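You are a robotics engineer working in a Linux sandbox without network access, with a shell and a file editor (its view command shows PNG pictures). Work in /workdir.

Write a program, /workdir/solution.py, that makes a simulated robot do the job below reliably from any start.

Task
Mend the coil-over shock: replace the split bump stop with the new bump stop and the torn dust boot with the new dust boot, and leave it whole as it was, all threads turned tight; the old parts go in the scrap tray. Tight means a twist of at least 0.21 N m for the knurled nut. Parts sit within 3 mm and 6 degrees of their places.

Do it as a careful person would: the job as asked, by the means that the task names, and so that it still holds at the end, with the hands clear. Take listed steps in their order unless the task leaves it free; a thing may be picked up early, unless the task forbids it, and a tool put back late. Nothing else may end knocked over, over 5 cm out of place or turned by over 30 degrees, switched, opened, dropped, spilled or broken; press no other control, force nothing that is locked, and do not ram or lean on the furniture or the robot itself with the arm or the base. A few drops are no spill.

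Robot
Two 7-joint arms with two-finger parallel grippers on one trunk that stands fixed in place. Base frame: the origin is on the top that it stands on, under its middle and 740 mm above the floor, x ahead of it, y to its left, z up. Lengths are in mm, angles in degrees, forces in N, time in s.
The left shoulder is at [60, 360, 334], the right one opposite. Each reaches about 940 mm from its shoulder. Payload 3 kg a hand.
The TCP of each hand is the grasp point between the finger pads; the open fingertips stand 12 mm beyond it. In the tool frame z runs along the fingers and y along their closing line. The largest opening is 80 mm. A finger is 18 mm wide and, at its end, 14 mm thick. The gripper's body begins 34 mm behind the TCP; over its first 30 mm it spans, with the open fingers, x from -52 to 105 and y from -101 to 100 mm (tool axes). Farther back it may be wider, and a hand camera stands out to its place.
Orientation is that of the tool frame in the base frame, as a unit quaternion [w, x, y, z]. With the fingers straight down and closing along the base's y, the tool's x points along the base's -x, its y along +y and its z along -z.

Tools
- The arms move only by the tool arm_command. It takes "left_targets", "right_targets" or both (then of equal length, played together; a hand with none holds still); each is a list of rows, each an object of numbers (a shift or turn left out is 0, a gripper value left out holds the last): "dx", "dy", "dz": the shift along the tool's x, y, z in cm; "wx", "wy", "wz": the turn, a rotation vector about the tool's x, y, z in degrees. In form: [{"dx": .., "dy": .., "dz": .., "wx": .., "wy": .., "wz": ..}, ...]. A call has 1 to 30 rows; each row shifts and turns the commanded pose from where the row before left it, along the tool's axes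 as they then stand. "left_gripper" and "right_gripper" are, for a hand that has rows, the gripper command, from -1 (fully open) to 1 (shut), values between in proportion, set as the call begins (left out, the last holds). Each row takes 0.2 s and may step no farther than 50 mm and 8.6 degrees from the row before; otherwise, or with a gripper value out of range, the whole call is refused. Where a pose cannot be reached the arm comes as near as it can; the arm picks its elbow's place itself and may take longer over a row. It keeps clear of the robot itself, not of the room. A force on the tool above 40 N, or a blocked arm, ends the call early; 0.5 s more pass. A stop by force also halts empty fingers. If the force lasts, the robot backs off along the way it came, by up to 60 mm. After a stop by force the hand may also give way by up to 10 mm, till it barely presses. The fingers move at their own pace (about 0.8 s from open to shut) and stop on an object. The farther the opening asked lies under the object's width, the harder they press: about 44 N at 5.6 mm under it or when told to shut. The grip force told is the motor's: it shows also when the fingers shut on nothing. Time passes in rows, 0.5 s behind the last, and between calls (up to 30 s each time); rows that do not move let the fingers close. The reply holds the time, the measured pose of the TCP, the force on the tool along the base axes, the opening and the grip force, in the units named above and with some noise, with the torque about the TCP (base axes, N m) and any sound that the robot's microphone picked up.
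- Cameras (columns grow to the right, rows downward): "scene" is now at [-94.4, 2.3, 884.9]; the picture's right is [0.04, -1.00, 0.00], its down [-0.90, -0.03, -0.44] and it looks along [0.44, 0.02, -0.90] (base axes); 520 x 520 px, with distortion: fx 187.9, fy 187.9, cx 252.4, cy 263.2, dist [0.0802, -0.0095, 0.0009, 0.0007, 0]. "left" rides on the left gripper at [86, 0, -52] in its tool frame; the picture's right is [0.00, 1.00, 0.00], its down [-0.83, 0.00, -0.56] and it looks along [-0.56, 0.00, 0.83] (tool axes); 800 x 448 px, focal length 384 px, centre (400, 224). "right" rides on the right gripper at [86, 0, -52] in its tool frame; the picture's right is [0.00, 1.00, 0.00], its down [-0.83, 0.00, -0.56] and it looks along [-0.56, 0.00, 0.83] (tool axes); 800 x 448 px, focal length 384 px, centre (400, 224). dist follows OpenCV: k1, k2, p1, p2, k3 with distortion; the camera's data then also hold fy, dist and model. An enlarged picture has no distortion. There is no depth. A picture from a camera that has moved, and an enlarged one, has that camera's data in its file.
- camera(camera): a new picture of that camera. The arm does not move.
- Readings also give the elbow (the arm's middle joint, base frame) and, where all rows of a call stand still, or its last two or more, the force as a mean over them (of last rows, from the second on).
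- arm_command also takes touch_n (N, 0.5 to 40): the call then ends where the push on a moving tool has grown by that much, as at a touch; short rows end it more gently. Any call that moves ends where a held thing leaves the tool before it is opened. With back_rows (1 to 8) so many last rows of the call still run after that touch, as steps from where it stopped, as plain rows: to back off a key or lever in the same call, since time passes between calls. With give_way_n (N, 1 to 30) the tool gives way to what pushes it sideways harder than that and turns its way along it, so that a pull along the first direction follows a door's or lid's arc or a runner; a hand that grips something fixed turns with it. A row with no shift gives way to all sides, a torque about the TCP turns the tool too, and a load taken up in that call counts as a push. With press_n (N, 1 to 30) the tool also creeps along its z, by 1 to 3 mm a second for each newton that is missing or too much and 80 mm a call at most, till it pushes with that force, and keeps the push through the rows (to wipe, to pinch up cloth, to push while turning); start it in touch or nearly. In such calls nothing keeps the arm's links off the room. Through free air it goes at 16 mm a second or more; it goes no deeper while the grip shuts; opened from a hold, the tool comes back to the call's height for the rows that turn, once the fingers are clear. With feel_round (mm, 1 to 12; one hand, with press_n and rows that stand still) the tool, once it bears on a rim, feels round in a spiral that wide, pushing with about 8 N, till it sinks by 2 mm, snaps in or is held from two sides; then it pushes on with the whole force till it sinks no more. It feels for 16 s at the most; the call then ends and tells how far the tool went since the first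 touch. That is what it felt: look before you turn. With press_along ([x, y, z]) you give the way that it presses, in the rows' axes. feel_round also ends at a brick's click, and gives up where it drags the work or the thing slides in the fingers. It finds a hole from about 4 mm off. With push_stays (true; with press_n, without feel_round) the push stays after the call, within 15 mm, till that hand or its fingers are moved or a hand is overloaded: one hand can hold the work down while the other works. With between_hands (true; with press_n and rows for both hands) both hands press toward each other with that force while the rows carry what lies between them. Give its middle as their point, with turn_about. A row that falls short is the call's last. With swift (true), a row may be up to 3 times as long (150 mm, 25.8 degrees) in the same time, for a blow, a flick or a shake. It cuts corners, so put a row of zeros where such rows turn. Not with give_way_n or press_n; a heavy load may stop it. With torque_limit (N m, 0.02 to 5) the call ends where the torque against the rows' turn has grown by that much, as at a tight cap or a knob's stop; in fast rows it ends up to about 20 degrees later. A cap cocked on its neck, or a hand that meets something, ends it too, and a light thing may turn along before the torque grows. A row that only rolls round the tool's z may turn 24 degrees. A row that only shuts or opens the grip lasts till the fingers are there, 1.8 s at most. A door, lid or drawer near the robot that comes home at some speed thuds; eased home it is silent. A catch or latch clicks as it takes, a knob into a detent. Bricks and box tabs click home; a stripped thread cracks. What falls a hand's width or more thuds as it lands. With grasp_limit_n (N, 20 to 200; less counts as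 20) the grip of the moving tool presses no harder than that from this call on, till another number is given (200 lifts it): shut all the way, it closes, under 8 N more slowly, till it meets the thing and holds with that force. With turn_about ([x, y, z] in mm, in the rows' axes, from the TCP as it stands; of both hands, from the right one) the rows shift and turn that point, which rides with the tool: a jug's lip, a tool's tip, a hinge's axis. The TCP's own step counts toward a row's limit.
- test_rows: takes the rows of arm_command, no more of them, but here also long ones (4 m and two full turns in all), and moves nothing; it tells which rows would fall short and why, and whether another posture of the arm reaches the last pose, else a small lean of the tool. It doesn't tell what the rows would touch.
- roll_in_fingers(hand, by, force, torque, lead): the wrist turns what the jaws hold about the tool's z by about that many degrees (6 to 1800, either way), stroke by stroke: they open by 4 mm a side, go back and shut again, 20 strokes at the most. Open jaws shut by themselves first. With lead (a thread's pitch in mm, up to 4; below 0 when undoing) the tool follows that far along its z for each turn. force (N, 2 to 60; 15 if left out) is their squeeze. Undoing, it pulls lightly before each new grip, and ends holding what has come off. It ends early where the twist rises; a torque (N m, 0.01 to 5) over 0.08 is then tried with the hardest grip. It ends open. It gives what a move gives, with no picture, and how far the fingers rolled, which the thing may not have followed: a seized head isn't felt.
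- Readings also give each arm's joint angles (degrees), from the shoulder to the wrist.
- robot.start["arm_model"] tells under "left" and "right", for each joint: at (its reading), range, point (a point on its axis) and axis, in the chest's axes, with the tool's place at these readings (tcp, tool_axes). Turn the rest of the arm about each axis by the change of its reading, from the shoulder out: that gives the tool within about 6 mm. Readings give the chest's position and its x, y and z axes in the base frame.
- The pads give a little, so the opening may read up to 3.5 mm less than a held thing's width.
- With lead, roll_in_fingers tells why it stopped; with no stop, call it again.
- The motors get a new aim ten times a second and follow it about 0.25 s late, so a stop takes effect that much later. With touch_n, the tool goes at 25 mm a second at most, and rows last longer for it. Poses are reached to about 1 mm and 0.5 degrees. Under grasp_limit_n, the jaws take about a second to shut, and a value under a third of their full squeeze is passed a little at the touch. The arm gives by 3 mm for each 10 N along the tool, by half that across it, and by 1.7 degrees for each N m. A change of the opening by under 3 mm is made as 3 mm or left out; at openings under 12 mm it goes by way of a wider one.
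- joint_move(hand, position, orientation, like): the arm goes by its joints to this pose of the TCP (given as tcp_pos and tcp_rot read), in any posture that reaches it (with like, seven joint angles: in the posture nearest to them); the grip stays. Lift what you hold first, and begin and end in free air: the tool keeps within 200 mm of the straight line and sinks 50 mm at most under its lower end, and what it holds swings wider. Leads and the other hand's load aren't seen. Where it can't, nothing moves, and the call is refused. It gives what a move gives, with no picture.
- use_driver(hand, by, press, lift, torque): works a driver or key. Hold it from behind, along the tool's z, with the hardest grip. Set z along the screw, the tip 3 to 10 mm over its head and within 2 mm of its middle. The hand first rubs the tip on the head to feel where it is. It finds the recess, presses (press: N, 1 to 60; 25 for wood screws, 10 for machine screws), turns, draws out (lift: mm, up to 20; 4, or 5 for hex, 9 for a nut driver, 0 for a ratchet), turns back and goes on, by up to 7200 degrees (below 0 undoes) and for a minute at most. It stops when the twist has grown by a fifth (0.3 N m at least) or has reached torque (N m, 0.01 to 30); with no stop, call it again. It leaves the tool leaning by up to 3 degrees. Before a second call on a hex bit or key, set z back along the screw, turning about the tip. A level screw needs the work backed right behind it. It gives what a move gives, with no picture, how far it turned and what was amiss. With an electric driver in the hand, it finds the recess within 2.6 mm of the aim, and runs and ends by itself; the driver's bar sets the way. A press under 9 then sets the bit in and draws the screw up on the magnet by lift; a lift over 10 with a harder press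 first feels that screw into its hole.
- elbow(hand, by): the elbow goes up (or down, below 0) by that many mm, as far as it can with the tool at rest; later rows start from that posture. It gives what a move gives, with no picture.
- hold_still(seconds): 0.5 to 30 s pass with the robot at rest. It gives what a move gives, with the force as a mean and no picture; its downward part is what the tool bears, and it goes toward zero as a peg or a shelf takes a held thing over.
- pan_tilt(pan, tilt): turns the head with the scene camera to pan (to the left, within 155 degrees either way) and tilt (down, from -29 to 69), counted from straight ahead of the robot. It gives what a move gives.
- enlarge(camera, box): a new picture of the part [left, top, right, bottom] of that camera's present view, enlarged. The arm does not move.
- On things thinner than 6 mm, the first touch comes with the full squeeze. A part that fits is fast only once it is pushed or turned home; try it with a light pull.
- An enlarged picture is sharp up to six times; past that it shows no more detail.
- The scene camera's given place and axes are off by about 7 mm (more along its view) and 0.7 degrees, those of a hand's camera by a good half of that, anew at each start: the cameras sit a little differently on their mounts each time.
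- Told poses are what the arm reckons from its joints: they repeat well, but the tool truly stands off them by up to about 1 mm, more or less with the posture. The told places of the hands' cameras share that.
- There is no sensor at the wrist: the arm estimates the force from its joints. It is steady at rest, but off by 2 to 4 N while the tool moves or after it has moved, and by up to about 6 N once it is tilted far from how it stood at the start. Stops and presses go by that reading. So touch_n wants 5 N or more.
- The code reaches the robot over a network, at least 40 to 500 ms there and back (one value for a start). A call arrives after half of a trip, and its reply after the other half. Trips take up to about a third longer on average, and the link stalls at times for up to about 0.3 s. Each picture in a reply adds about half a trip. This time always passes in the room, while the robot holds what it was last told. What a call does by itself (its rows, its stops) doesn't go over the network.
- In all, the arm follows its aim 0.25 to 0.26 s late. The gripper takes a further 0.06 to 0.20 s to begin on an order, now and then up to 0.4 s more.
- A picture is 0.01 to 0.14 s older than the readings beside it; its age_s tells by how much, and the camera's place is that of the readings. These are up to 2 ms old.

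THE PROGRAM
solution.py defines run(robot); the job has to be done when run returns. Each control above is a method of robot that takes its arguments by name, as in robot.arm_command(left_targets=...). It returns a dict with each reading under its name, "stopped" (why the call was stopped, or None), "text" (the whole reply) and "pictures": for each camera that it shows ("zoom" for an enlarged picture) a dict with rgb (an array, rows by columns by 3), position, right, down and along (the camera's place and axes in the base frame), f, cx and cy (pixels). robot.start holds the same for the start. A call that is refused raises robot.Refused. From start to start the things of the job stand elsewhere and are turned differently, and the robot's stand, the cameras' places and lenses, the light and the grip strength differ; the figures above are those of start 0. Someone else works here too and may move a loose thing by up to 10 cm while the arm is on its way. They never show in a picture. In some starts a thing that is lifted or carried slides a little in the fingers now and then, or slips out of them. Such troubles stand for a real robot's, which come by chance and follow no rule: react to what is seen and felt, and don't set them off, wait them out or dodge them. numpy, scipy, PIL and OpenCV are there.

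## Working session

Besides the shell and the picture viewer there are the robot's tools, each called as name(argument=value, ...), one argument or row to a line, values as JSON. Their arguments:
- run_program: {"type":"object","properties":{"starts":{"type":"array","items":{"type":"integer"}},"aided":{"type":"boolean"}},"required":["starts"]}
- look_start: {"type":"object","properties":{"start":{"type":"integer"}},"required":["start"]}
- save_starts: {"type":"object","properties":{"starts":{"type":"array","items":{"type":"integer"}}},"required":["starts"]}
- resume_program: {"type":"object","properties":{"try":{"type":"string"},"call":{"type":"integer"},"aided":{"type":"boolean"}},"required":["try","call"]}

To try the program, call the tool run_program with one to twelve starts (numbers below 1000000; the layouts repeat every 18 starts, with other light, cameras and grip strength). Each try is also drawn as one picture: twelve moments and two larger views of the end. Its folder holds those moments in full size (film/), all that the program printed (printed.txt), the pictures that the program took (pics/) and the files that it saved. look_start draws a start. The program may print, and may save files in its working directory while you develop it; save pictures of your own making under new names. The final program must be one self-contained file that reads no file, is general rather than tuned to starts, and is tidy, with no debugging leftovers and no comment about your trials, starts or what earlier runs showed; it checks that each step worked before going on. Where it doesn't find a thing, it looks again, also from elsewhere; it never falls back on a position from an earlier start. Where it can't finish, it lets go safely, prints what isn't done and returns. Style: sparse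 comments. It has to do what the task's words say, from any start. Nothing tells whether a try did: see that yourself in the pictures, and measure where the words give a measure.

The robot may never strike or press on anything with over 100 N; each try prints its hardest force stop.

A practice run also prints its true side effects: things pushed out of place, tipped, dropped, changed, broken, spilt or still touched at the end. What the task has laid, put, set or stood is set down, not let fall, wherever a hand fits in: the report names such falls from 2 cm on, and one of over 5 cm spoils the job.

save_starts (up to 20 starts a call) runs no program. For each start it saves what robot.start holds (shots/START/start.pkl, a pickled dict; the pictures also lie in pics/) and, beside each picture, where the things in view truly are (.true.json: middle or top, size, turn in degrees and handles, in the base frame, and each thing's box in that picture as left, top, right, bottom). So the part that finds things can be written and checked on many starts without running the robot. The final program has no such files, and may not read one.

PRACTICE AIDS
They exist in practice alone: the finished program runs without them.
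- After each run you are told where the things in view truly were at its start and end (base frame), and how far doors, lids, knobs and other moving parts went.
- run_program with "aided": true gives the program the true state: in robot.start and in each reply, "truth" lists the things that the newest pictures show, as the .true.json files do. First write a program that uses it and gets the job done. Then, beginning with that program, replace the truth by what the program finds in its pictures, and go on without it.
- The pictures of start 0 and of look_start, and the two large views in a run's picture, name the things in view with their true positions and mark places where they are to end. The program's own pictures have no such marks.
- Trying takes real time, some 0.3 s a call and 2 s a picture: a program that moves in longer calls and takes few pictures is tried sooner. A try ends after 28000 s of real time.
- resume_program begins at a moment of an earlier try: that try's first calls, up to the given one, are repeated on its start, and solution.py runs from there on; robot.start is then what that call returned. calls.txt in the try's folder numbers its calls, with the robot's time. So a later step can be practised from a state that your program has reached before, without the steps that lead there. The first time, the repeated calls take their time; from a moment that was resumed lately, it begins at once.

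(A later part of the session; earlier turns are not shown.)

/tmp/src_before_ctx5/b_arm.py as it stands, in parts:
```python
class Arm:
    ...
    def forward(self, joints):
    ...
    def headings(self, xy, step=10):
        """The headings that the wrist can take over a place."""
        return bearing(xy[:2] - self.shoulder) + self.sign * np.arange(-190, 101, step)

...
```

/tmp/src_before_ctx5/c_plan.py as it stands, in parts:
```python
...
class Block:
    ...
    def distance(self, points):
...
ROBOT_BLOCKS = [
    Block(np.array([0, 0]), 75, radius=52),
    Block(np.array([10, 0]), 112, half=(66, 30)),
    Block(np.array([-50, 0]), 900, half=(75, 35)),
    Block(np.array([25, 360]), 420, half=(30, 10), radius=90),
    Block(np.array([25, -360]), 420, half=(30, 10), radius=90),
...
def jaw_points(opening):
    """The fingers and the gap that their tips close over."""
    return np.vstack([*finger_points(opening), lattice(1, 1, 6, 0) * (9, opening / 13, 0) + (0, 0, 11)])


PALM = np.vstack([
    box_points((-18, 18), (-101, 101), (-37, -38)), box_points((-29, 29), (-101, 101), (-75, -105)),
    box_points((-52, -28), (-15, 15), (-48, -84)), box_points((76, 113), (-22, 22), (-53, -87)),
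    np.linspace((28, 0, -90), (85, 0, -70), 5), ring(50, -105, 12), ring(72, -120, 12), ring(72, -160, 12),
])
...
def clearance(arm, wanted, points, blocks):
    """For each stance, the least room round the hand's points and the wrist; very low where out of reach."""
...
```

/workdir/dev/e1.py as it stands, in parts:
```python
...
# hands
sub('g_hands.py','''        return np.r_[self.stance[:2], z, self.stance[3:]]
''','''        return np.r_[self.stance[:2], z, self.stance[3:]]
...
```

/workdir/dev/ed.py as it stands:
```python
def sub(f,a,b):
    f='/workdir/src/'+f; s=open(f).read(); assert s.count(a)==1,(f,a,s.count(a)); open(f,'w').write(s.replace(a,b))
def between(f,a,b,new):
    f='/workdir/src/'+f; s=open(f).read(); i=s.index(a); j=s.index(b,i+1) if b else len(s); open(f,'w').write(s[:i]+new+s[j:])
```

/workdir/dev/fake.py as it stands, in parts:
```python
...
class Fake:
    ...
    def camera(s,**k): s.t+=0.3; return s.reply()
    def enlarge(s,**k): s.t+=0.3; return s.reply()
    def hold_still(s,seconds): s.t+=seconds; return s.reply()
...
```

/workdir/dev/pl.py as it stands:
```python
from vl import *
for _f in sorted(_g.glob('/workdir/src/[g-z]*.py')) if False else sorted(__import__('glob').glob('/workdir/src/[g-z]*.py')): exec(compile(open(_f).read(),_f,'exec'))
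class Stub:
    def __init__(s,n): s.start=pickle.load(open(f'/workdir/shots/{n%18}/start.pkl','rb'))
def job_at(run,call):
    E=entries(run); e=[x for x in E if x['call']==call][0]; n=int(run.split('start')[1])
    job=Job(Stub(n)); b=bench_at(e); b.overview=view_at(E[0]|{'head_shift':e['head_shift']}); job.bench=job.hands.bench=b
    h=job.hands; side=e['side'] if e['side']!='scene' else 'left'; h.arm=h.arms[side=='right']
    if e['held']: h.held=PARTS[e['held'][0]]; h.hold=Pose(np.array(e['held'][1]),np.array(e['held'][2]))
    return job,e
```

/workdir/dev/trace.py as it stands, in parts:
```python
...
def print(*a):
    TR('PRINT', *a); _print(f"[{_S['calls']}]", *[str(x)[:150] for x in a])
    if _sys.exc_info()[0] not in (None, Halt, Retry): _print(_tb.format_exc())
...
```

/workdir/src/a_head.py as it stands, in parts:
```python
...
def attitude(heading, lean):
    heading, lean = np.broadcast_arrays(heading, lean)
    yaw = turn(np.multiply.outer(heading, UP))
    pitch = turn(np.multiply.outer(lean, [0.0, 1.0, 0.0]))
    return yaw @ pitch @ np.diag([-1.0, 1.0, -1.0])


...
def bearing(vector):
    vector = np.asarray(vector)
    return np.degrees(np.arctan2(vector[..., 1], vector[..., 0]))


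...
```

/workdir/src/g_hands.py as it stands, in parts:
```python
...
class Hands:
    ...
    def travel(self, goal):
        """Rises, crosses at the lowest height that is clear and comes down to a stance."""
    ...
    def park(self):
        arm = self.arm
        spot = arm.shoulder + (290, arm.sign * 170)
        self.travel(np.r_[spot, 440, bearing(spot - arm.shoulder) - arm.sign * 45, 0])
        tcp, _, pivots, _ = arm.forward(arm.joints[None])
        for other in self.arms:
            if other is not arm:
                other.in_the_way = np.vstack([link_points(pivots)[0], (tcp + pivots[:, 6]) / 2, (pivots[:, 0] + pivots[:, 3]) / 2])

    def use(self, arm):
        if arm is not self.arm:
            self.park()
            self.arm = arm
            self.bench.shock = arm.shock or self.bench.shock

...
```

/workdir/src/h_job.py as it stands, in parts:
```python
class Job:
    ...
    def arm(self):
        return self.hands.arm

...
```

```bash
cd /workdir/dev; cat > t9.py <<'P'
from pl import *
import json,glob
def rows(run):
    for l in open(f'/workdir/runs/{run}/log.jsonl'):
        d=json.loads(l)
        if d['kind']=='call' and d['name']=='arm_command': yield d,'right' if 'right_targets' in d['args'] else 'left'
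def info(arm,j):
    tcp,tool,piv,_=arm.forward(np.array(j,float)[None]); P=tcp[0]+PALM@tool[0].T
    fore=np.linspace(piv[0,3],piv[0,5],20); up=np.linspace(piv[0,1],piv[0,3],10)
    B=ROBOT_BLOCKS
    other=B[3] if arm.side=='right' else B[4]; own=B[4] if arm.side=='right' else B[3]
    return dict(fore=B[2].distance(fore).min(),upper=B[2].distance(up).min(),palm_post=B[2].distance(P).min(),palm_foot=min(B[0].distance(P).min(),B[1].distance(P).min()),palm_other=other.distance(P).min(),wrist_other=other.distance(fore).min(),palm_own=own.distance(P).min()),piv[0]
if __name__=='__main__':
  for run,c in (('034_start28',216),('034_start34',228),('034_start20',256),('034_start25',395)):
    job=Job(Stub(int(run.split('start')[1])))
    for d,h in rows(run):
        if d['call']==c:
            i,piv=info(job.hands.arms[h=='right'],d[h+'_joint angles']); print(run,{k:round(v) for k,v in i.items()},piv[3].round(),piv[5].round())
  M={}
  for f in glob.glob('/workdir/runs/0[23][2-9]_start*/log.jsonl'):
    run=f.split('/')[3]; job=Job(Stub(int(run.split('start')[1])))
    for d,h in rows(run):
        i,_=info(job.hands.arms[h=='right'],d[h+'_joint angles'])
        for k,v in i.items(): M.setdefault(k,{}); M[k][run]=min(M[k].get(run,(999,)),(round(v),d['call']))
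  for k,m in M.items(): print(k,sorted((v,r) for r,v in m.items())[:7])
P
python3 t9.py
```

```text
034_start28 {'fore': 116, 'upper': 246, 'palm_post': 147, 'palm_foot': 307, 'palm_other': 13, 'wrist_other': 217, 'palm_own': 391} [  91. -272.  647.] [171.  85. 506.]
034_start34 {'fore': 131, 'upper': 220, 'palm_post': 106, 'palm_foot': 253, 'palm_other': 12, 'wrist_other': 174, 'palm_own': 344} [ 130. -228.  625.] [183. 138. 494.]
034_start25 {'fore': 65, 'upper': 170, 'palm_post': 36, 'palm_foot': 46, 'palm_other': 86, 'wrist_other': 187, 'palm_own': 258} [ 59. 202. 620.] [112. -79. 350.]
fore [((-5, 317), '034_start34'), ((8, 237), '034_start30'), ((26, 293), '025_start12'), ((35, 6), '023_start2'), ((54, 317), '034_start28'), ((55, 219), '034_start19'), ((55, 393), '029_start7')]
upper [((26, 293), '025_start12'), ((59, 243), '034_start30'), ((62, 393), '029_start7'), ((84, 207), '034_start19'), ((84, 326), '034_start34'), ((98, 456), '029_start13'), ((111, 269), '025_start16')]
palm_post [((-30, 6), '023_start2'), ((17, 238), '029_start5'), ((36, 393), '034_start25'), ((40, 180), '025_start5'), ((45, 219), '025_start13'), ((47, 246), '034_start20'), ((47, 315), '034_start28')]
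palm_foot [((13, 213), '025_start14'), ((18, 184), '025_start5'), ((21, 250), '027_start0'), ((23, 246), '034_start20'), ((25, 345), '034_start29'), ((27, 114), '029_start5'), ((27, 117), '034_start19')]
palm_other [((7, 269), '025_start16'), ((10, 173), '034_start22'), ((11, 317), '034_start34'), ((12, 244), '034_start28'), ((14, 227), '027_start1'), ((15, 243), '029_start5'), ((17, 193), '025_start5')]
wrist_other [((117, 208), '027_start1'), ((123, 233), '029_start13'), ((130, 166), '034_start22'), ((130, 203), '025_start10'), ((130, 336), '034_start34'), ((141, 317), '034_start28'), ((142, 246), '025_start16')]
palm_own [((26, 275), '029_start3'), ((56, 165), '025_start16'), ((61, 177), '029_start6'), ((68, 191), '027_start9'), ((68, 209), '027_start0'), ((70, 167), '025_start9'), ((78, 179), '025_start6')]
```

```bash
cd /workdir; cat > solution.py <<'P'
import numpy as np, time
from scipy.spatial.transform import Rotation
def run(robot):
    h='right'
    w,x,y,z=robot.start[h+'_tcp_rot']; R=Rotation.from_quat([x,y,z,w]).as_matrix()
    for d in ([0,0,-160],[0,0,60],[-40,0,0],[40,0,0],[0,40,0],[0,-40,0]):
        v=R.T@np.array(d)/10/4
        t0=time.time(); r=robot.test_rows(**{h+'_targets':[dict(dx=float(v[0]),dy=float(v[1]),dz=float(v[2]))]*4})
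        print(d,round(time.time()-t0,2),{k:v for k,v in r.items() if k!='pictures'})
    print(robot.start['text'])
    print(robot.hold_still(seconds=0.5)['text'])
    robot.camera(camera='scene'); robot.enlarge(camera='scene',box=[130,130,390,390]); robot.camera(camera='left'); robot.camera(camera='right')
P
```

```text
(no output)
```

resume_program(
  try="034_start20",
  call=255,
)

```text
start 20: the program ran to its end; ended at 422 s after 11 calls; force stops 0; side effects: none; picture: runs/035_start20/film.png
truly, at the start (base frame, mm): new bump stop middle [294.0, -158.0, 13.0], turned -107.0 degrees; new dust boot middle [258.0, -394.0, 44.0], turned 56.0 degrees; coil spring middle [230.0, -50.0, 114.0], turned -90.0 degrees; spring top cap middle [230.0, -50.0, 169.0], turned -90.0 degrees; knurled nut middle [230.0, -50.0, 188.0], turned -90.0 degrees; w scrap top [327.0, 198.0, 4.0], turned -57.0 degrees; leaflet middle [469.0, -224.0, 133.0], turned -83.0 degrees
truly, at the end (base frame, mm): new bump stop middle [154.0, 55.0, 13.0], turned -98.0 degrees; new dust boot middle [258.0, -394.0, 44.0], turned 56.0 degrees; coil spring middle [185.0, -185.0, 49.0], turned -120.0 degrees; spring top cap middle [332.0, 34.0, 11.0], turned -98.0 degrees; knurled nut middle [243.0, -273.0, 8.0], turned -85.0 degrees; split bump stop middle [348.0, 210.0, 17.0], turned -82.0 degrees; torn dust boot middle [279.0, 215.0, 48.0], turned -93.0 degrees; w scrap top [327.0, 199.0, 4.0], turned -57.0 degrees; scrap tray middle [327.0, 199.0, 18.0], turned -57.0 degrees; leaflet middle [469.0, -224.0, 133.0], turned -83.0 degrees
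ees about the base axes)'}
[40, 0, 0] 0.17 {'stopped': None, 'text': 'every row is in reach', 'every row is in reach': ''}
[0, 40, 0] 0.2 {'stopped': None, 'text': 'right hand would fall short: row 1, 2, 3, 4 (row 1: the arm would meet the other arm; short by 10.0 mm and 0.0 degrees; no clear posture reaches the last pose from here; it does with the tool turned by [1.0, 11.0, -10.0] degrees about the base axes)', 'right hand would fall short': 'row 1, 2, 3, 4 (row 1: the arm would meet the other arm; short by 10.0 mm and 0.0 degrees; no clear posture reaches the last pose from here; it does with the tool turned by [1.0, 11.0, -10.0] degrees about the base axes)'}
[0, -40, 0] 0.17 {'stopped': None, 'text': 'every row is in reach', 'every row is in reach': ''}
t: 418.9
left_tcp_pos: [350.2, 530.5, 440.2]
left_tcp_rot: [0.003, 0.128, 0.992, 0.003]
left_contact_force: [1.5, 0.9, -0.2]
left_moment: [-0.06, 0.2, -0.21]
left_width: 69.2
left_gripper_force: 0.1
left_joint angles: [-50.0, -42.7, 14.5, 140.1, 9.9, 81.4, -55.4]
left_elbow: [-23.9, 228.1, 619.9]
right_tcp_pos: [155.2, 55.4, 212.4]
right_tcp_rot: [-0.261, -0.622, 0.701, -0.231]
right_contact_force: [-0.4, 1.3, 0.5]
right_moment: [-0.07, 0.12, -0.09]
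right_width: 53.6
right_gripper_force: 0.1
right_joint angles: [38.3, 17.9, 42.4, 118.2, -11.5, 90.1, 5.1]
right_elbow: [147.3, -220.1, 615.7]
right hand out of reach, approached as far as the arm can: row 1 (row 1: the arm would meet the other arm; short by 17.0 mm and 0.0 degrees)
right joints allow a turn about the tool's z of: [120.0, -240.0]
chest position: [0.1, -0.1, 334.0]
chest axes: [[1.0, 0.0, 0.0], [0.0, 1.0, 0.0], [0.0, 0.0, 1.0]]
head pan, tilt: [-5.5, 61.5]
t: 421.1
left_tcp_pos: [350.2, 530.5, 440.2]
left_tcp_rot: [0.003, 0.128, 0.992, 0.003]
left_contact_force: [1.4, 1.2, -0.3]
left_mean force: [1.45, 1.07, -0.24]
left_moment: [-0.08, 0.18, -0.19]
left_width: 69.2
left_gripper_force: 0.1
left_joint angles: [-50.0, -42.7, 14.5, 140.1, 9.9, 81.4, -55.4]
left_elbow: [-23.9, 228.1, 619.9]
right_tcp_pos: [155.2, 55.4, 212.5]
right_tcp_rot: [-0.261, -0.622, 0.701, -0.231]
right_contact_force: [-0.4, 1.2, 0.5]
right_mean force: [-0.37, 1.28, 0.6]
right_moment: [-0.08, 0.12, -0.09]
right_width: 53.6
right_gripper_force: 0.1
right_joint angles: [38.3, 17.9, 42.4, 118.2, -11.5, 90.1, 5.1]
right_elbow: [147.3, -220.1, 615.7]
chest position: [0.1, -0.1, 334.0]
chest axes: [[1.0, 0.0, 0.0], [0.0, 1.0, 0.0], [0.0, 0.0, 1.0]]
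head pan, tilt: [-5.5, 61.5]
```

```bash
cd /workdir; ls runs/035_start20/film runs/035_start20/pics; python3 -c "
import cv2,glob
a=cv2.imread('runs/035_start20/film.png');print(a.shape)"
```

```text
runs/035_start20/film:
00_0s.png
01_30s.png
02_50s.png
03_83s.png
04_107s.png
05_126s.png
06_162s.png
07_194s.png
08_245s.png
09_306s.png
10_363s.png
11_422s.png

runs/035_start20/pics:
302_scene.json
302_scene.png
303_zoom.json
303_zoom.png
304_left.json
304_left.png
305_right.json
305_right.png
(1000, 1280, 3)
```

View /workdir/runs/035_start20/film.png

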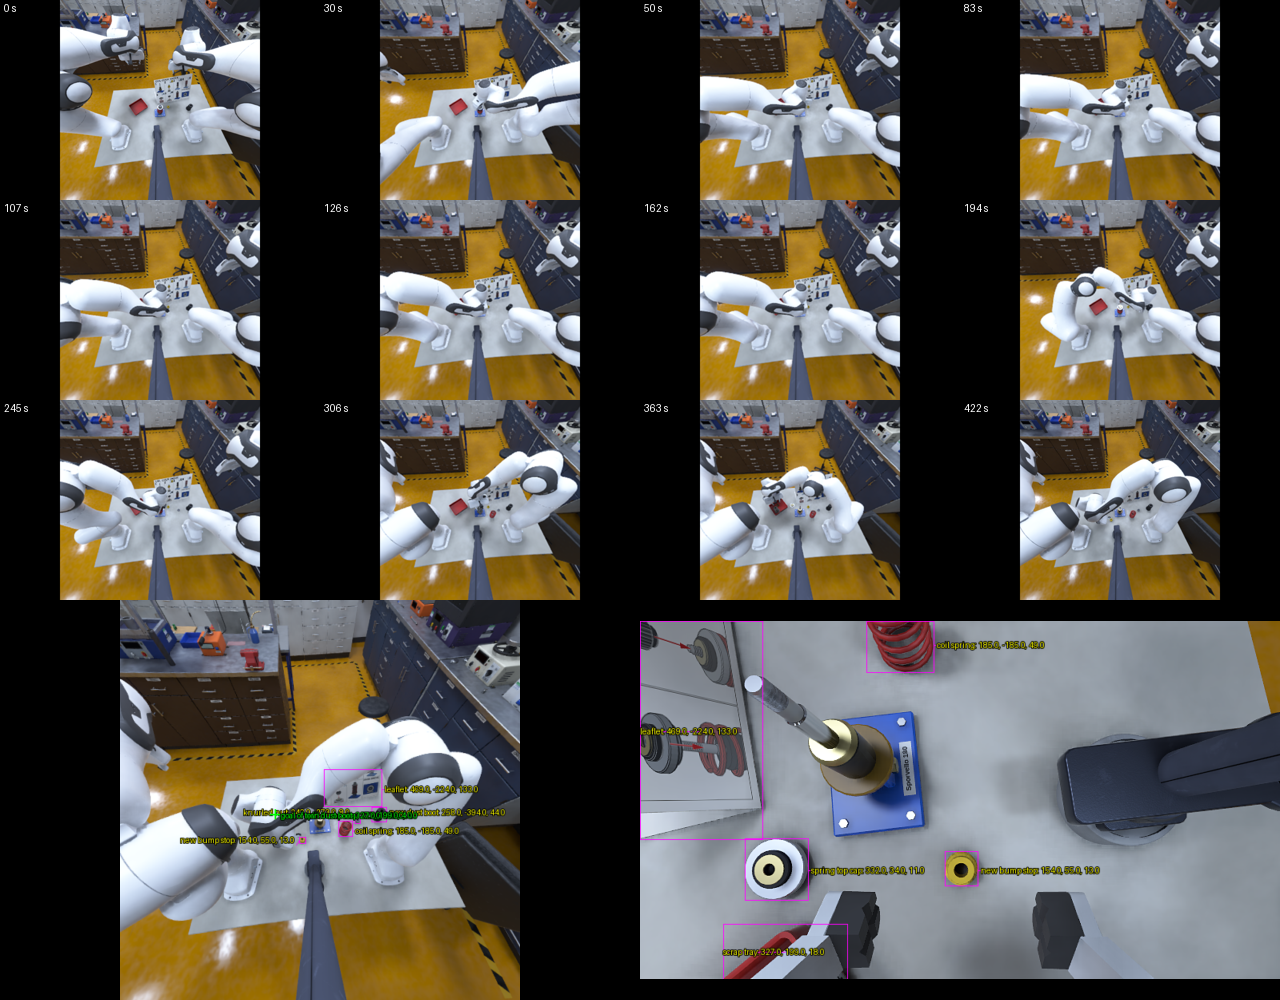

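```bash
cd /workdir/dev; python3 - <<'P'
from ed import *
sub('g_hands.py','''        spot = arm.shoulder + (290, arm.sign * 170)
        self.travel(np.r_[spot, 440, bearing(spot - arm.shoulder) - arm.sign * 45, 0])''','''        spot = arm.shoulder + (490, arm.sign * 170)
        self.travel(np.r_[spot, 480, bearing(spot - arm.shoulder) - arm.sign * 45, 0])''')
P
sh mk.sh final; cat >> ../solution.py <<'P'


def run(robot):
    import json
    job = Job(robot); hands = job.hands
    rng = np.random.default_rng(int(robot.start['pictures']['scene']['rgb'].sum()))
    for arm in hands.arms: hands.use(arm)
    hands.park()
    out = open('probe.jsonl', 'w')
    for arm in hands.arms:
        hands.use(arm)
        home = np.r_[330, 0, 330, arm.headings(np.array([330, 0])).mean(), 0]
        hands.travel(home)
        other = hands.arms[arm is hands.arms[0]]
        for i in range(700):
            tcp = np.array([rng.uniform(110, 300), -arm.sign * rng.uniform(-200, 420), rng.choice([20, 80, 150, 230, 320])])
            goal = np.r_[tcp, rng.choice(arm.headings(tcp)), rng.choice([-30, 0, 0, 0, 20, 43, 43, 55])]
            room = clearance(arm, goal[None], jaw_points(60), [])[0]
            if not -25 < room < 70: continue
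            top = np.r_[goal[:2], 330, goal[3:]]
            path = np.vstack([np.linspace(arm.stance, top, 9)[1:], np.linspace(top, goal, 9)[1:]])
            rows, p, R = [], arm.aim, arm.aim_tool
            for s in path:
                T = attitude(s[3], s[4]); spin = Rotation.from_matrix(R.T @ T).as_rotvec(degrees=True)
                rows.append({k: float(v) for k, v in zip(("dx", "dy", "dz", "wx", "wy", "wz"), np.r_[R.T @ (s[:3] - p) / 10, spin])}); p, R = s[:3], T
            r = robot.test_rows(**{arm.side + '_targets': rows})
            out.write(json.dumps(dict(side=arm.side, path=path.tolist(), text=r['text'], other=other.joints.tolist())) + '\n')
        print(arm.side, other.joints)
    hands.park()
    robot.camera(camera='scene')
P
```

```text
1589 solution.py
```

run_program(
  starts=[0,2],
  aided=true,
)

```text
start 0: the program ran to its end; ended at 183 s after 765 calls; force stops 0; side effects: none; picture: runs/036_start0/film.png
truly, at the start (base frame, mm): new bump stop middle [294.0, -146.0, 13.0], turned 115.0 degrees; new dust boot middle [152.0, -3.0, 44.0], turned -106.0 degrees; coil spring middle [280.0, -50.0, 114.0], turned -90.0 degrees; spring top cap middle [280.0, -50.0, 169.0], turned -90.0 degrees; knurled nut middle [280.0, -50.0, 188.0], turned -90.0 degrees; torn dust boot middle [280.0, -50.0, 106.0], turned -90.0 degrees; w scrap top [242.0, 172.0, 4.0], turned -52.0 degrees; leaflet middle [517.0, -319.0, 133.0], turned -98.0 degrees
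truly, at the end (base frame, mm): new bump stop middle [294.0, -146.0, 13.0], turned 115.0 degrees; new dust boot middle [152.0, -3.0, 44.0], turned -106.0 degrees; coil spring middle [280.0, -50.0, 114.0], turned -90.0 degrees; spring top cap middle [280.0, -50.0, 169.0], turned -90.0 degrees; knurled nut middle [280.0, -50.0, 188.0], turned -90.0 degrees; torn dust boot middle [280.0, -50.0, 106.0], turned -90.0 degrees; w scrap top [242.0, 172.0, 4.0], turned -52.0 degrees
left [ -4.5  -7.9 -13.6 105.6  -1.8  82.4 -43.4]
right [ -7.5  -7.7 -10.8 105.4  -1.5  82.2 -43.8]

start 2: the program ran to its end; ended at 395 s after 734 calls; force stops 0; side effects: none; picture: runs/036_start2/film.png
truly, at the start (base frame, mm): new bump stop middle [294.0, -158.0, 13.0], turned -107.0 degrees; new dust boot middle [258.0, -394.0, 44.0], turned 56.0 degrees; coil spring middle [230.0, -50.0, 114.0], turned -90.0 degrees; spring top cap middle [230.0, -50.0, 169.0], turned -90.0 degrees; knurled nut middle [230.0, -50.0, 188.0], turned -90.0 degrees; w scrap top [327.0, 198.0, 4.0], turned -57.0 degrees; leaflet middle [469.0, -224.0, 133.0], turned -83.0 degrees
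truly, at the end (base frame, mm): new bump stop middle [294.0, -158.0, 13.0], turned -107.0 degrees; new dust boot middle [258.0, -394.0, 44.0], turned 56.0 degrees; coil spring middle [230.0, -50.0, 114.0], turned -90.0 degrees; spring top cap middle [230.0, -50.0, 169.0], turned -90.0 degrees; knurled nut middle [230.0, -50.0, 188.0], turned -90.0 degrees; w scrap top [327.0, 198.0, 4.0], turned -57.0 degrees
left [ -5.4  -7.9 -12.7 105.6  -1.8  82.3 -43.7]
right [ -4.2  -8.1 -13.9 105.8  -1.8  82.  -43.7]
```

```bash
cd /workdir; ls; wc -l src/*; cat src/a_head.py src/b_arm.py src/c_plan.py
```

```text
dev
pics
runs
shots
solution.py
src
start0
   91 src/a_head.py
  164 src/b_arm.py
   82 src/c_plan.py
  127 src/d_parts.py
   92 src/d_z_models.py
  196 src/e_view.py
  192 src/f_bench.py
  173 src/g_hands.py
  470 src/h_job.py
 1587 total
"""Renews the bump stop and the dust boot of a coil-over shock.

Lengths are in mm and angles in degrees. A hand's stance is five numbers: its TCP, its heading
(the way from the fingers to the wrist, seen from above) and its lean (0 is fingers straight down).
"""
from copy import copy
from dataclasses import dataclass, replace
from functools import partial
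from typing import NamedTuple

import cv2
import numpy as np
from scipy.spatial.transform import Rotation

UP = np.array([0.0, 0.0, 1.0])


class Halt(Exception):
    """The job cannot go on."""


class Retry(Exception):
    """This attempt at a step failed and the hand is free to make another."""


def turn(vector):
    return Rotation.from_rotvec(np.radians(vector)).as_matrix()


def attitude(heading, lean):
    heading, lean = np.broadcast_arrays(heading, lean)
    yaw = turn(np.multiply.outer(heading, UP))
    pitch = turn(np.multiply.outer(lean, [0.0, 1.0, 0.0]))
    return yaw @ pitch @ np.diag([-1.0, 1.0, -1.0])


def at(xy, z):
    return np.array([xy[0], xy[1], z], float)


def stances(tcps, headings, leans):
    return np.stack(np.broadcast_arrays(*np.moveaxis(tcps, -1, 0), headings, leans), -1).astype(float)


def first(items):
    return items[0]


def length(vector):
    return np.linalg.norm(vector, axis=-1)


def bearing(vector):
    vector = np.asarray(vector)
    return np.degrees(np.arctan2(vector[..., 1], vector[..., 0]))


def wrap(angle):
    return (angle + 180) % 360 - 180


def circle(angles):
    """Outward and forward unit vectors on a level circle."""
    c, s = np.cos(angles), np.sin(angles)
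    return np.stack([c, s, 0 * c], -1), np.stack([-s, c, 0 * c], -1)


def ring(radius, z, count):
    return radius * circle(np.linspace(0, 2 * np.pi, count, endpoint=False))[0] + z * UP


def rectangle(x, y, z):
    return np.array([[x, y, z], [-x, y, z], [-x, -y, z], [x, -y, z]], float)


def lattice(step, *reaches):
    """Shifts up to these reaches along each axis."""
    lines = [step * np.arange(-int(reach / step), int(reach / step) + 1) for reach in reaches]
    return np.stack(np.meshgrid(*lines), -1).reshape(-1, len(reaches))


def solve(misses, values, doubt, weights, spread):
    """Robust least squares that holds each value near zero as far as its doubt asks."""
    slopes = np.stack([misses(values + 0.01 * unit) - misses(values) for unit in np.eye(len(values))], 1) / 0.01
    for _ in range(5):
        now = misses(values)
        weighted = slopes.T * weights / (1 + (now / spread) ** 2) ** 2 / 4
        values = values - np.linalg.solve(weighted @ slopes + np.diag(doubt ** -2), weighted @ now + values / doubt ** 2)
    return values


class Arm:
    """One arm: its kinematics, its commanded pose and its moves."""

    def __init__(self, robot, side):
        self.robot, self.side = robot, side
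        self.sign = 1 if side == "left" else -1
        model, chest = robot.start["arm_model"][side], np.array(robot.start["chest position"])
        self.zero, self.limits = np.array(model["at"]), np.array(model["range"])
        self.pivots, self.axes = np.array(model["point"]) + chest, np.array(model["axis"])
        self.zero_tcp, self.zero_tool = np.array(model["tcp"]) + chest, np.array(model["tool_axes"]).T
        self.shoulder = self.pivots[0, :2]
        self.lens, self.shock = np.zeros(6), None
        self.in_the_way = np.zeros((0, 3))
        self.note(robot.start)
        self.aim, self.aim_tool = self.tcp, self.tool
        self.heading, self.lean = float(bearing(-self.tool[:, 0])), 0.0

    @property
    def stance(self):
        return stances(self.aim, self.heading, self.lean)

    def note(self, reply):
        w, x, y, z = reply[self.side + "_tcp_rot"]
        self.tool = Rotation.from_quat([x, y, z, w]).as_matrix()
        self.tcp = np.array(reply[self.side + "_tcp_pos"], float)
        self.twist = reply[self.side + "_moment"][2]
        self.width = reply[self.side + "_width"]
        self.joints = np.array(reply[self.side + "_joint angles"], float)
        return reply["stopped"] or ""

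    def forward(self, joints):
        rot, shift = np.tile(np.eye(3), (len(joints), 1, 1)), np.zeros((len(joints), 3))
        pivots, axes = [], []
        for i, (pivot, axis) in enumerate(zip(self.pivots, self.axes)):
            pivots.append(rot @ pivot + shift)
            axes.append(rot @ axis)
            rot = rot @ turn(np.outer(joints[:, i] - self.zero[i], axis))
            shift = pivots[-1] - rot @ pivot
        return rot @ self.zero_tcp + shift, rot @ self.zero_tool, np.stack(pivots, 1), np.stack(axes, 1)

    def inverse(self, wanted):
        """Elbow-up joint angles for many stances, and how far each stays from the joint limits."""
        tcps, headings, leans = wanted[:, :3], wanted[:, 3], wanted[:, 4]
        azimuth = bearing(tcps[:, :2] - self.shoulder)
        joints = np.tile([0.0, 20, 0, 115, 0, 80, 0], (len(tcps), 1))
        joints[:, 0], joints[:, 6] = -self.sign * azimuth, self.sign * (headings - azimuth)
        tools, (low, high) = attitude(headings, leans), self.limits.T
        for step in range(22):
            tcp, tool, pivots, axes = self.forward(joints)
            spin = Rotation.from_matrix(tools @ tool.transpose(0, 2, 1)).as_rotvec()
            error = np.hstack([(tcps - tcp) / 300, spin])
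            jac = np.concatenate([np.cross(axes, tcp[:, None] - pivots) / 300, axes], 2).transpose(0, 2, 1)
            ease = -0.3 * ((2 * joints - low - high) / (high - low)) ** 7
            ease[:, 2] -= 0.3 * np.radians(joints[:, 2])
            ease *= step < 17
            rest = error[..., None] - jac @ ease[..., None]
            solved = np.linalg.solve(jac @ jac.transpose(0, 2, 1) + 1e-3 * np.eye(6), rest)
            change = np.degrees((jac.transpose(0, 2, 1) @ solved)[..., 0] + ease)
            change /= np.maximum(1, np.abs(change).max(1, keepdims=True) / 25)
            joints = np.clip(joints + change, low, high)
        spare = np.minimum(joints - low, high - joints).min(1)
        return joints, np.where(length(error) < 0.005, spare, -1)

    def headings(self, xy, step=10):
        """The headings that the wrist can take over a place."""
        return bearing(xy[:2] - self.shoulder) + self.sign * np.arange(-190, 101, step)

    def path(self, start, end, pace, extra_swing=0):
        """Stances from one to another, on an arc about the shoulder."""
        ends = np.array([start, end])
        offsets = ends[:, :2] - self.shoulder
        ends[:, 0], ends[:, 1] = length(offsets), np.radians(bearing(offsets))
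        change = ends[1] - ends[0]
        way = length(change[:3] * [1, ends[:, 0].max(), 1])
        count = int(max(way / pace, (length(change[3:]) + extra_swing) / 8)) + 1
        steps = np.r_[0.5 + np.arange(count), count] if count > 3 else 1 + np.arange(count)
        path = ends[0] + np.outer(steps / count, change)
        path[:, :2] = self.shoulder + path[:, :1] * np.c_[np.cos(path[:, 1]), np.sin(path[:, 1])]
        return path

    def command(self, rows, opening=None, **options):
        if opening is not None:
            options[self.side + "_gripper"] = float(np.clip(1 - opening / 40, -1, 1))
        rows = [{key: float(value) for key, value in row.items()} for row in rows]
        return self.note(self.robot.arm_command(**{self.side + "_targets": rows}, **options))

    def move(self, goal, pace=45, **options):
        """Goes to a stance or to a bare TCP; returns why the arm stopped short, or an empty string."""
        end = np.r_[goal, self.stance[len(goal):]]
        askew = Rotation.from_matrix(self.aim_tool @ attitude(self.heading, self.lean).T).as_rotvec(degrees=True)
        path = self.path(self.stance, end, pace, length(askew))
        tools = turn(np.linspace(askew, 0, len(path) + 1)[1:]) @ attitude(path[:, 3], path[:, 4])
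        rows, tcp, tool = [], self.aim, self.aim_tool
        for next_tcp, next_tool in zip(path[:, :3], tools):
            spin = Rotation.from_matrix(tool.T @ next_tool).as_rotvec(degrees=True)
            rows.append(dict(zip(("dx", "dy", "dz", "wx", "wy", "wz"), np.r_[tool.T @ (next_tcp - tcp) / 10, spin])))
            tcp, tool = next_tcp, next_tool
        for start in range(0, len(rows), 30):
            stopped = self.command(rows[start:start + 30], **options)
            if stopped:
                break
        if stopped:
            nearest = np.argmin(length(path[:, :3] - self.tcp) + 100 * length(tools - self.tool).sum(1))
            self.heading, self.lean = path[nearest, 3:]
            if "row's line" in stopped and length(end[:2] - self.aim[:2]) < 2:
                self.aim, self.aim_tool = at(end, self.tcp[2]), tool
            else:
                self.adopt(1)
        else:
            self.aim, self.aim_tool, self.heading, self.lean = tcp, tool, *end[3:]
            if length(self.tcp - tcp) > 1.5:
                self.note(self.robot.hold_still(seconds=0.5))
            self.adopt(0.35 if length(self.tcp - tcp) < 1.5 else 1)
        return stopped

    def adopt(self, share):
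        """Rows count from the commanded pose, which the arm does not tell: keep it near the measured one."""
        spin = Rotation.from_matrix(self.tool @ self.aim_tool.T).as_rotvec(degrees=True)
        self.aim = self.aim + share * (self.tcp - self.aim)
        self.aim_tool = turn(share * spin) @ self.aim_tool

    def roll(self, angle, lead=0.0, pace=24, **options):
        """Turns the upright hand about the vertical, rising by lead a turn; a positive angle undoes a thread."""
        count = int(abs(angle) / pace) + 1
        stopped = self.command([{"wz": -angle / count, "dz": -lead * angle / count / 3600}] * count, **options)
        if stopped:
            angle = np.sign(angle) * ((np.sign(angle) * (bearing(-self.tool[:, 0]) - self.heading) + 20) % 360 - 20)
        self.heading += angle
        self.aim, self.aim_tool = self.aim + UP * lead * angle / 360, turn(UP * angle) @ self.aim_tool
        if stopped or "press_n" in options:
            self.adopt(1)
        return stopped

    def tug(self):
        """Pulls lightly upward; tells whether the hand rose freely, and goes back if it did not."""
        before = self.tcp[2]
        self.command([{"dz": -0.15}] * 2)
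        if self.tcp[2] - before > 2:
            self.aim = self.aim + 3 * UP
            return True
        self.command([{"dz": 0.3}])
        return False

    def feel_in(self, force):
        """Presses down and feels round till what is held sinks."""
        self.command([{"dx": 0}] * 5, press_n=force, feel_round=2, press_along=(-self.tool[2]).tolist())
        self.adopt(1)

    def grip(self, opening, **options):
        self.command([{"dx": 0}], opening, **options)

    def pinch(self, opening):
        """Closes on something soft, again if need be, till the jaws come to rest close to this opening."""
        for _ in range(6):
            self.grip(opening + 10)
            self.grip(opening + 0.5, grasp_limit_n=20)
            widths = []
            for _ in range(4):
                self.note(self.robot.hold_still(seconds=0.5))
                widths.append(self.width)
            if np.abs(np.array(widths[1:]) - opening).max() < 0.9:
                return


@dataclass
class Block:
    """An upright obstacle: a box with rounded edges whose near face may slope back."""
    centre: np.ndarray
    top: float
    half: tuple = (0, 0)
    radius: float = 0
    yaw: float = 0
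    slope: float = 0

    def distance(self, points):
        local = (points - at(self.centre, 0)) @ turn(UP * self.yaw)
        x, y, z = np.moveaxis(local, -1, 0)
        front = (self.slope * z - x - self.half[0]) / np.hypot(1, self.slope)
        along, across = np.maximum(front, x - self.half[0]), np.abs(y) - self.half[1]
        side = np.hypot(np.maximum(along, 0), np.maximum(across, 0)) + np.minimum(np.maximum(along, across), 0)
        side, above = side - self.radius, z - self.top
        return np.hypot(np.maximum(side, 0), np.maximum(above, 0)) + np.minimum(np.maximum(side, above), 0)


ROBOT_BLOCKS = [
    Block(np.array([0, 0]), 75, radius=52),
    Block(np.array([10, 0]), 112, half=(66, 30)),
    Block(np.array([-50, 0]), 900, half=(75, 35)),
    Block(np.array([25, 360]), 420, half=(30, 10), radius=90),
    Block(np.array([25, -360]), 420, half=(30, 10), radius=90),
]


def box_points(*spans):
    """Points on the faces of a box."""
    lines = [np.linspace(a, b, int(abs(b - a) / 17) + 2) for a, b in spans]
    points = np.stack(np.meshgrid(*lines), -1).reshape(-1, 3)
    return points[np.any([np.isin(points[:, i], span) for i, span in enumerate(spans)], 0)]


def finger_points(opening):
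    """The corners of the two fingers, in the tool frame."""
    section = (0, 11), (14, 11), (0, -8), (18, -8), (28, -22), (36, -36)
    return np.array([[[x, side * (opening / 2 + y), z] for x in (-9, 9) for y, z in section] for side in (-1, 1)])


def jaw_points(opening):
    """The fingers and the gap that their tips close over."""
    return np.vstack([*finger_points(opening), lattice(1, 1, 6, 0) * (9, opening / 13, 0) + (0, 0, 11)])


PALM = np.vstack([
    box_points((-18, 18), (-101, 101), (-37, -38)), box_points((-29, 29), (-101, 101), (-75, -105)),
    box_points((-52, -28), (-15, 15), (-48, -84)), box_points((76, 113), (-22, 22), (-53, -87)),
    np.linspace((28, 0, -90), (85, 0, -70), 5), ring(50, -105, 12), ring(72, -120, 12), ring(72, -160, 12),
])


def link_points(pivots):
    """Centres of balls of 65 mm radius that cover an arm from its elbow to its wrist."""
    elbow, wrist, flange = pivots[:, 3], pivots[:, 5], pivots[:, 6]
    return np.stack([elbow + s * (wrist - elbow) for s in np.linspace(0, 1, 6)] + [(wrist + flange) / 2], 1)


def depth(points, lean):
    """How far below the TCP these points of the tool frame reach at a lean."""
    return -(points @ attitude(0, lean)[2]).min()


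def clearance(arm, wanted, points, blocks):
    """For each stance, the least room round the hand's points and the wrist; very low where out of reach."""
    joints, spare = arm.inverse(wanted)
    tcps = wanted[:, :3]
    points = tcps[:, None] + np.vstack([points, PALM]) @ attitude(wanted[:, 3], wanted[:, 4]).transpose(0, 2, 1)
    links = link_points(arm.forward(joints)[2])
    room = np.minimum(4 * points[:, -len(PALM):, 2].min(1), links[..., 2].min(1) - 65)
    for block in blocks + ROBOT_BLOCKS:
        near = block.distance(tcps) < 260
        if near.any():
            room[near] = np.minimum(room[near], block.distance(points[near]).min(1))
        room = np.minimum(room, block.distance(links[:, 3:]).min(1) - 65)
    for ball in arm.in_the_way:
        room = np.minimum(room, np.minimum(length(points - ball).min(1), length(links - ball).min(1) - 50) - 110)
    return np.where(spare > 6, np.minimum(room, 2 * spare), -100)
```

```bash
cd /workdir; cat src/g_hands.py
```

```text
class Option(NamedTuple):
    score: float
    room: float
    arm: Arm
    stance: np.ndarray
    opening: float

    def raised(self, z):
        return np.r_[self.stance[:2], z, self.stance[3:]]

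    def watching(self, z):
        """Raised, at a lean that lets the camera see the place below."""
        return np.r_[self.stance[:2], z, self.stance[3], np.clip(self.stance[4], 0, 50)]


class Hands:
    """Moves one arm at a time among the things on the bench, and minds what it holds."""

    def __init__(self, robot, bench):
        self.bench = bench
        self.arms = [Arm(robot, "left"), Arm(robot, "right")]
        self.held = self.hold = None
        self.turned = {}

    def points(self, opening):
        """The fingers and what they hold, in the tool frame."""
        return np.vstack([jaw_points(opening)] + ([self.held.skin(self.hold)] if self.held else []))

    def best(self, arm, wanted, opening, blocks, cost=0, enough=30, loaded=True):
        """The best of these stances: one with room round it that can be reached from above."""
        above = np.maximum(wanted, (-np.inf, -np.inf, 280, -np.inf, -np.inf))
        points = self.points(opening) if loaded else jaw_points(opening)
        room = np.minimum(clearance(arm, wanted, points, blocks), clearance(arm, above, points, []))
        swing = np.abs(wanted[:, 3] - arm.heading)
        merit = np.minimum(np.minimum(room, enough), 20 * room - 60)
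        scores = merit - cost - swing / 60 - 2 * (swing > 4) - 5 * (arm is not self.arm)
        i = np.argmax(scores)
        return Option(scores[i], room[i], arm, wanted[i], opening)

    def go(self, goal):
        """A move through free air."""
        for _ in range(4):
            stopped = self.arm.move(goal)
            if stopped and self.held:
                self.check_hold()
            if stopped and "left the tool" not in stopped:
                raise Retry("the hand met something")
            if not stopped and length(self.arm.tcp - goal[:3]) < 3:
                return
        raise Retry("the hand fell short")

    def travel(self, goal):
        """Rises, crosses at the lowest height that is clear and comes down to a stance."""
        arm, points, blocks = self.arm, self.points(self.arm.width), self.bench.blocks()
        start = arm.stance
        if length(goal - start) < 1:
            return
        lowest = 125 + max(depth(points, lean) for lean in (start[4], goal[4]))
        away = bearing((start + goal)[:2] / 2 - arm.shoulder)
        turning = arm.shoulder + 430 * circle(np.radians(away))[0][:2]
        detour = [np.r_[turning, 0, away + end[3] - bearing(end[:2] - arm.shoulder), 0] for end in (start, goal)]
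        best = 0, None
        for via, height in [(via, height) for via in ([], detour) for height in np.arange(lowest, 450, 30)]:
            stops = [np.r_[stop[:2], max(stop[2], height), stop[3:]] for stop in (start, *via, goal)]
            path = np.vstack([arm.path(a, b, 25) for a, b in zip(stops, stops[1:])])
            best = max(best, (clearance(arm, path, points, blocks).min(), stops), key=first)
            if best[0] > 20 or (best[0] > 10 and height > 419):
                break
        if best[1] is None:
            raise Retry("there is no clear way")
        for stop in best[1] + [goal]:
            if length(stop - arm.stance) > 1:
                self.go(stop)

    def lower(self, goal, slack):
        """Goes down by feel; tells whether the hand got within slack of the goal."""
        for _ in range(6):
            before = self.arm.tcp[2]
            self.arm.move(goal, touch_n=7)
            if self.arm.tcp[2] - goal[2] < slack or before - self.arm.tcp[2] < 1.5:
                break
        return self.arm.tcp[2] - goal[2] < slack

    def lift(self, z):
        for _ in range(4):
            if not self.arm.move(at(self.arm.aim, z), touch_n=12):
                return
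            self.check_hold()
        raise Retry("it does not lift")

    def park(self):
        arm = self.arm
        spot = arm.shoulder + (490, arm.sign * 170)
        self.travel(np.r_[spot, 480, bearing(spot - arm.shoulder) - arm.sign * 45, 0])
        tcp, _, pivots, _ = arm.forward(arm.joints[None])
        for other in self.arms:
            if other is not arm:
                other.in_the_way = np.vstack([link_points(pivots)[0], (tcp + pivots[:, 6]) / 2, (pivots[:, 0] + pivots[:, 3]) / 2])

    def use(self, arm):
        if arm is not self.arm:
            self.park()
            self.arm = arm
            self.bench.shock = arm.shock or self.bench.shock

    def look(self):
        view = self.bench.hand_view(self.arm)
        return view.without([self.held.skin(self.hold.moved(self.arm.tcp, self.arm.tool))]) if self.held else view

    def grasp(self, part):
        """The new boot has to stay round to go onto the shock, so it is only pinched where it stands."""
        arm = self.arm
        if part is NEW_BOOT and self.bench.places[part].tilt < 10:
            arm.pinch(part.width - 4)
        else:
            arm.grip(0, grasp_limit_n=part.force)
        if not part.least_width < arm.width < part.width + 3:
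            raise Retry("the fingers did not close on it")
        self.take(part)

    def take(self, part):
        hold = self.bench.places.pop(part).moved(-self.arm.tool.T @ self.arm.tcp, self.arm.tool.T)
        middle, squared = part.middle(hold), turn(np.degrees(np.cross(hold.axis, hold.axis * (1, 0, 1))))
        self.held, self.hold = part, hold.moved((0, -middle[1], 0), squared, middle)
        self.turned[part] = self.turned.get(part, 0) - self.arm.heading
        self.check_hold(4)

    def check_hold(self, reach=8):
        """Looks how the held part sits in the fingers; raises Retry if it has gone."""
        arm, part = self.arm, self.held
        view = self.bench.hand_view(arm)
        squash = np.diag([1, min(1, (arm.width + 1) / part.width) if part.soft else 1, 1])
        for wider, swing in (1, 0), (2, 24), (2, 96):
            guess = Pose(self.hold.foot, squash @ self.hold.frame).moved(arm.tcp, arm.tool)
            pivots = [guess.moved(0, turn(arm.tool[:, 1] * angle), arm.tcp) for angle in range(-swing, swing + 1, 8)]
            _, pose = view.search(part.shape, pivots, lattice(0.6 * wider, reach * wider, 1.2, reach * wider) @ arm.tool.T)
            score, pose = view.fit(part.shape, pose, (3, 3, 3, 1.5, 1.5, min(part.shape.spin, 1)))
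            if score * view.filled(part, pose) > 0.3 and arm.width > part.least_width:
                hold = pose.moved(-arm.tool.T @ arm.tcp, arm.tool.T)
                self.hold = Pose(hold.foot, np.linalg.inv(squash) @ hold.frame)
                return
        if arm.width < part.least_width or (part is NEW_BOOT and view.filled(part, guess) < 0.5):
            self.held = None
            raise Retry("it slipped out of the fingers")

    def upright_lean(self):
        """The lean at which the held part is upright."""
        return 11 + wrap(np.degrees(np.arctan2(self.hold.axis[0], -self.hold.axis[2])) - 11)

    def holds_well(self):
        """Whether the held part can go onto the shock in this grip."""
        part, height = self.held, self.hold.inward(np.zeros(3))[2]
        centred = part is not NUT or abs(part.middle(self.hold)[0]) < 1.6
        in_shape = self.arm.width > part.width - 7
        return abs(self.upright_lean() - part.lean) < 5 and -5 < height - part.grip < 9 and centred and in_shape

    def landing_height(self, lean):
        """How high over a floor the TCP is when the held part, or else the hand, comes down on it."""
        return max(depth(self.held.skin(self.hold), lean), depth(finger_points(80), lean) + 2, depth(PALM, lean) + 6)

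    def release(self, opening):
        self.bench.places[self.held] = self.hold.moved(self.arm.tcp, self.arm.tool)
        self.turned[self.held] += self.arm.heading
        self.held = None
        self.arm.grip(opening)

    def back_off(self):
        if not self.held:
            self.arm.grip(min(80, max(self.arm.width, 40) + 12))
        self.arm.move(at(self.arm.aim, max(self.arm.aim[2], ROD_TIP + 25 + depth(self.points(80), self.arm.lean))), touch_n=15)
```

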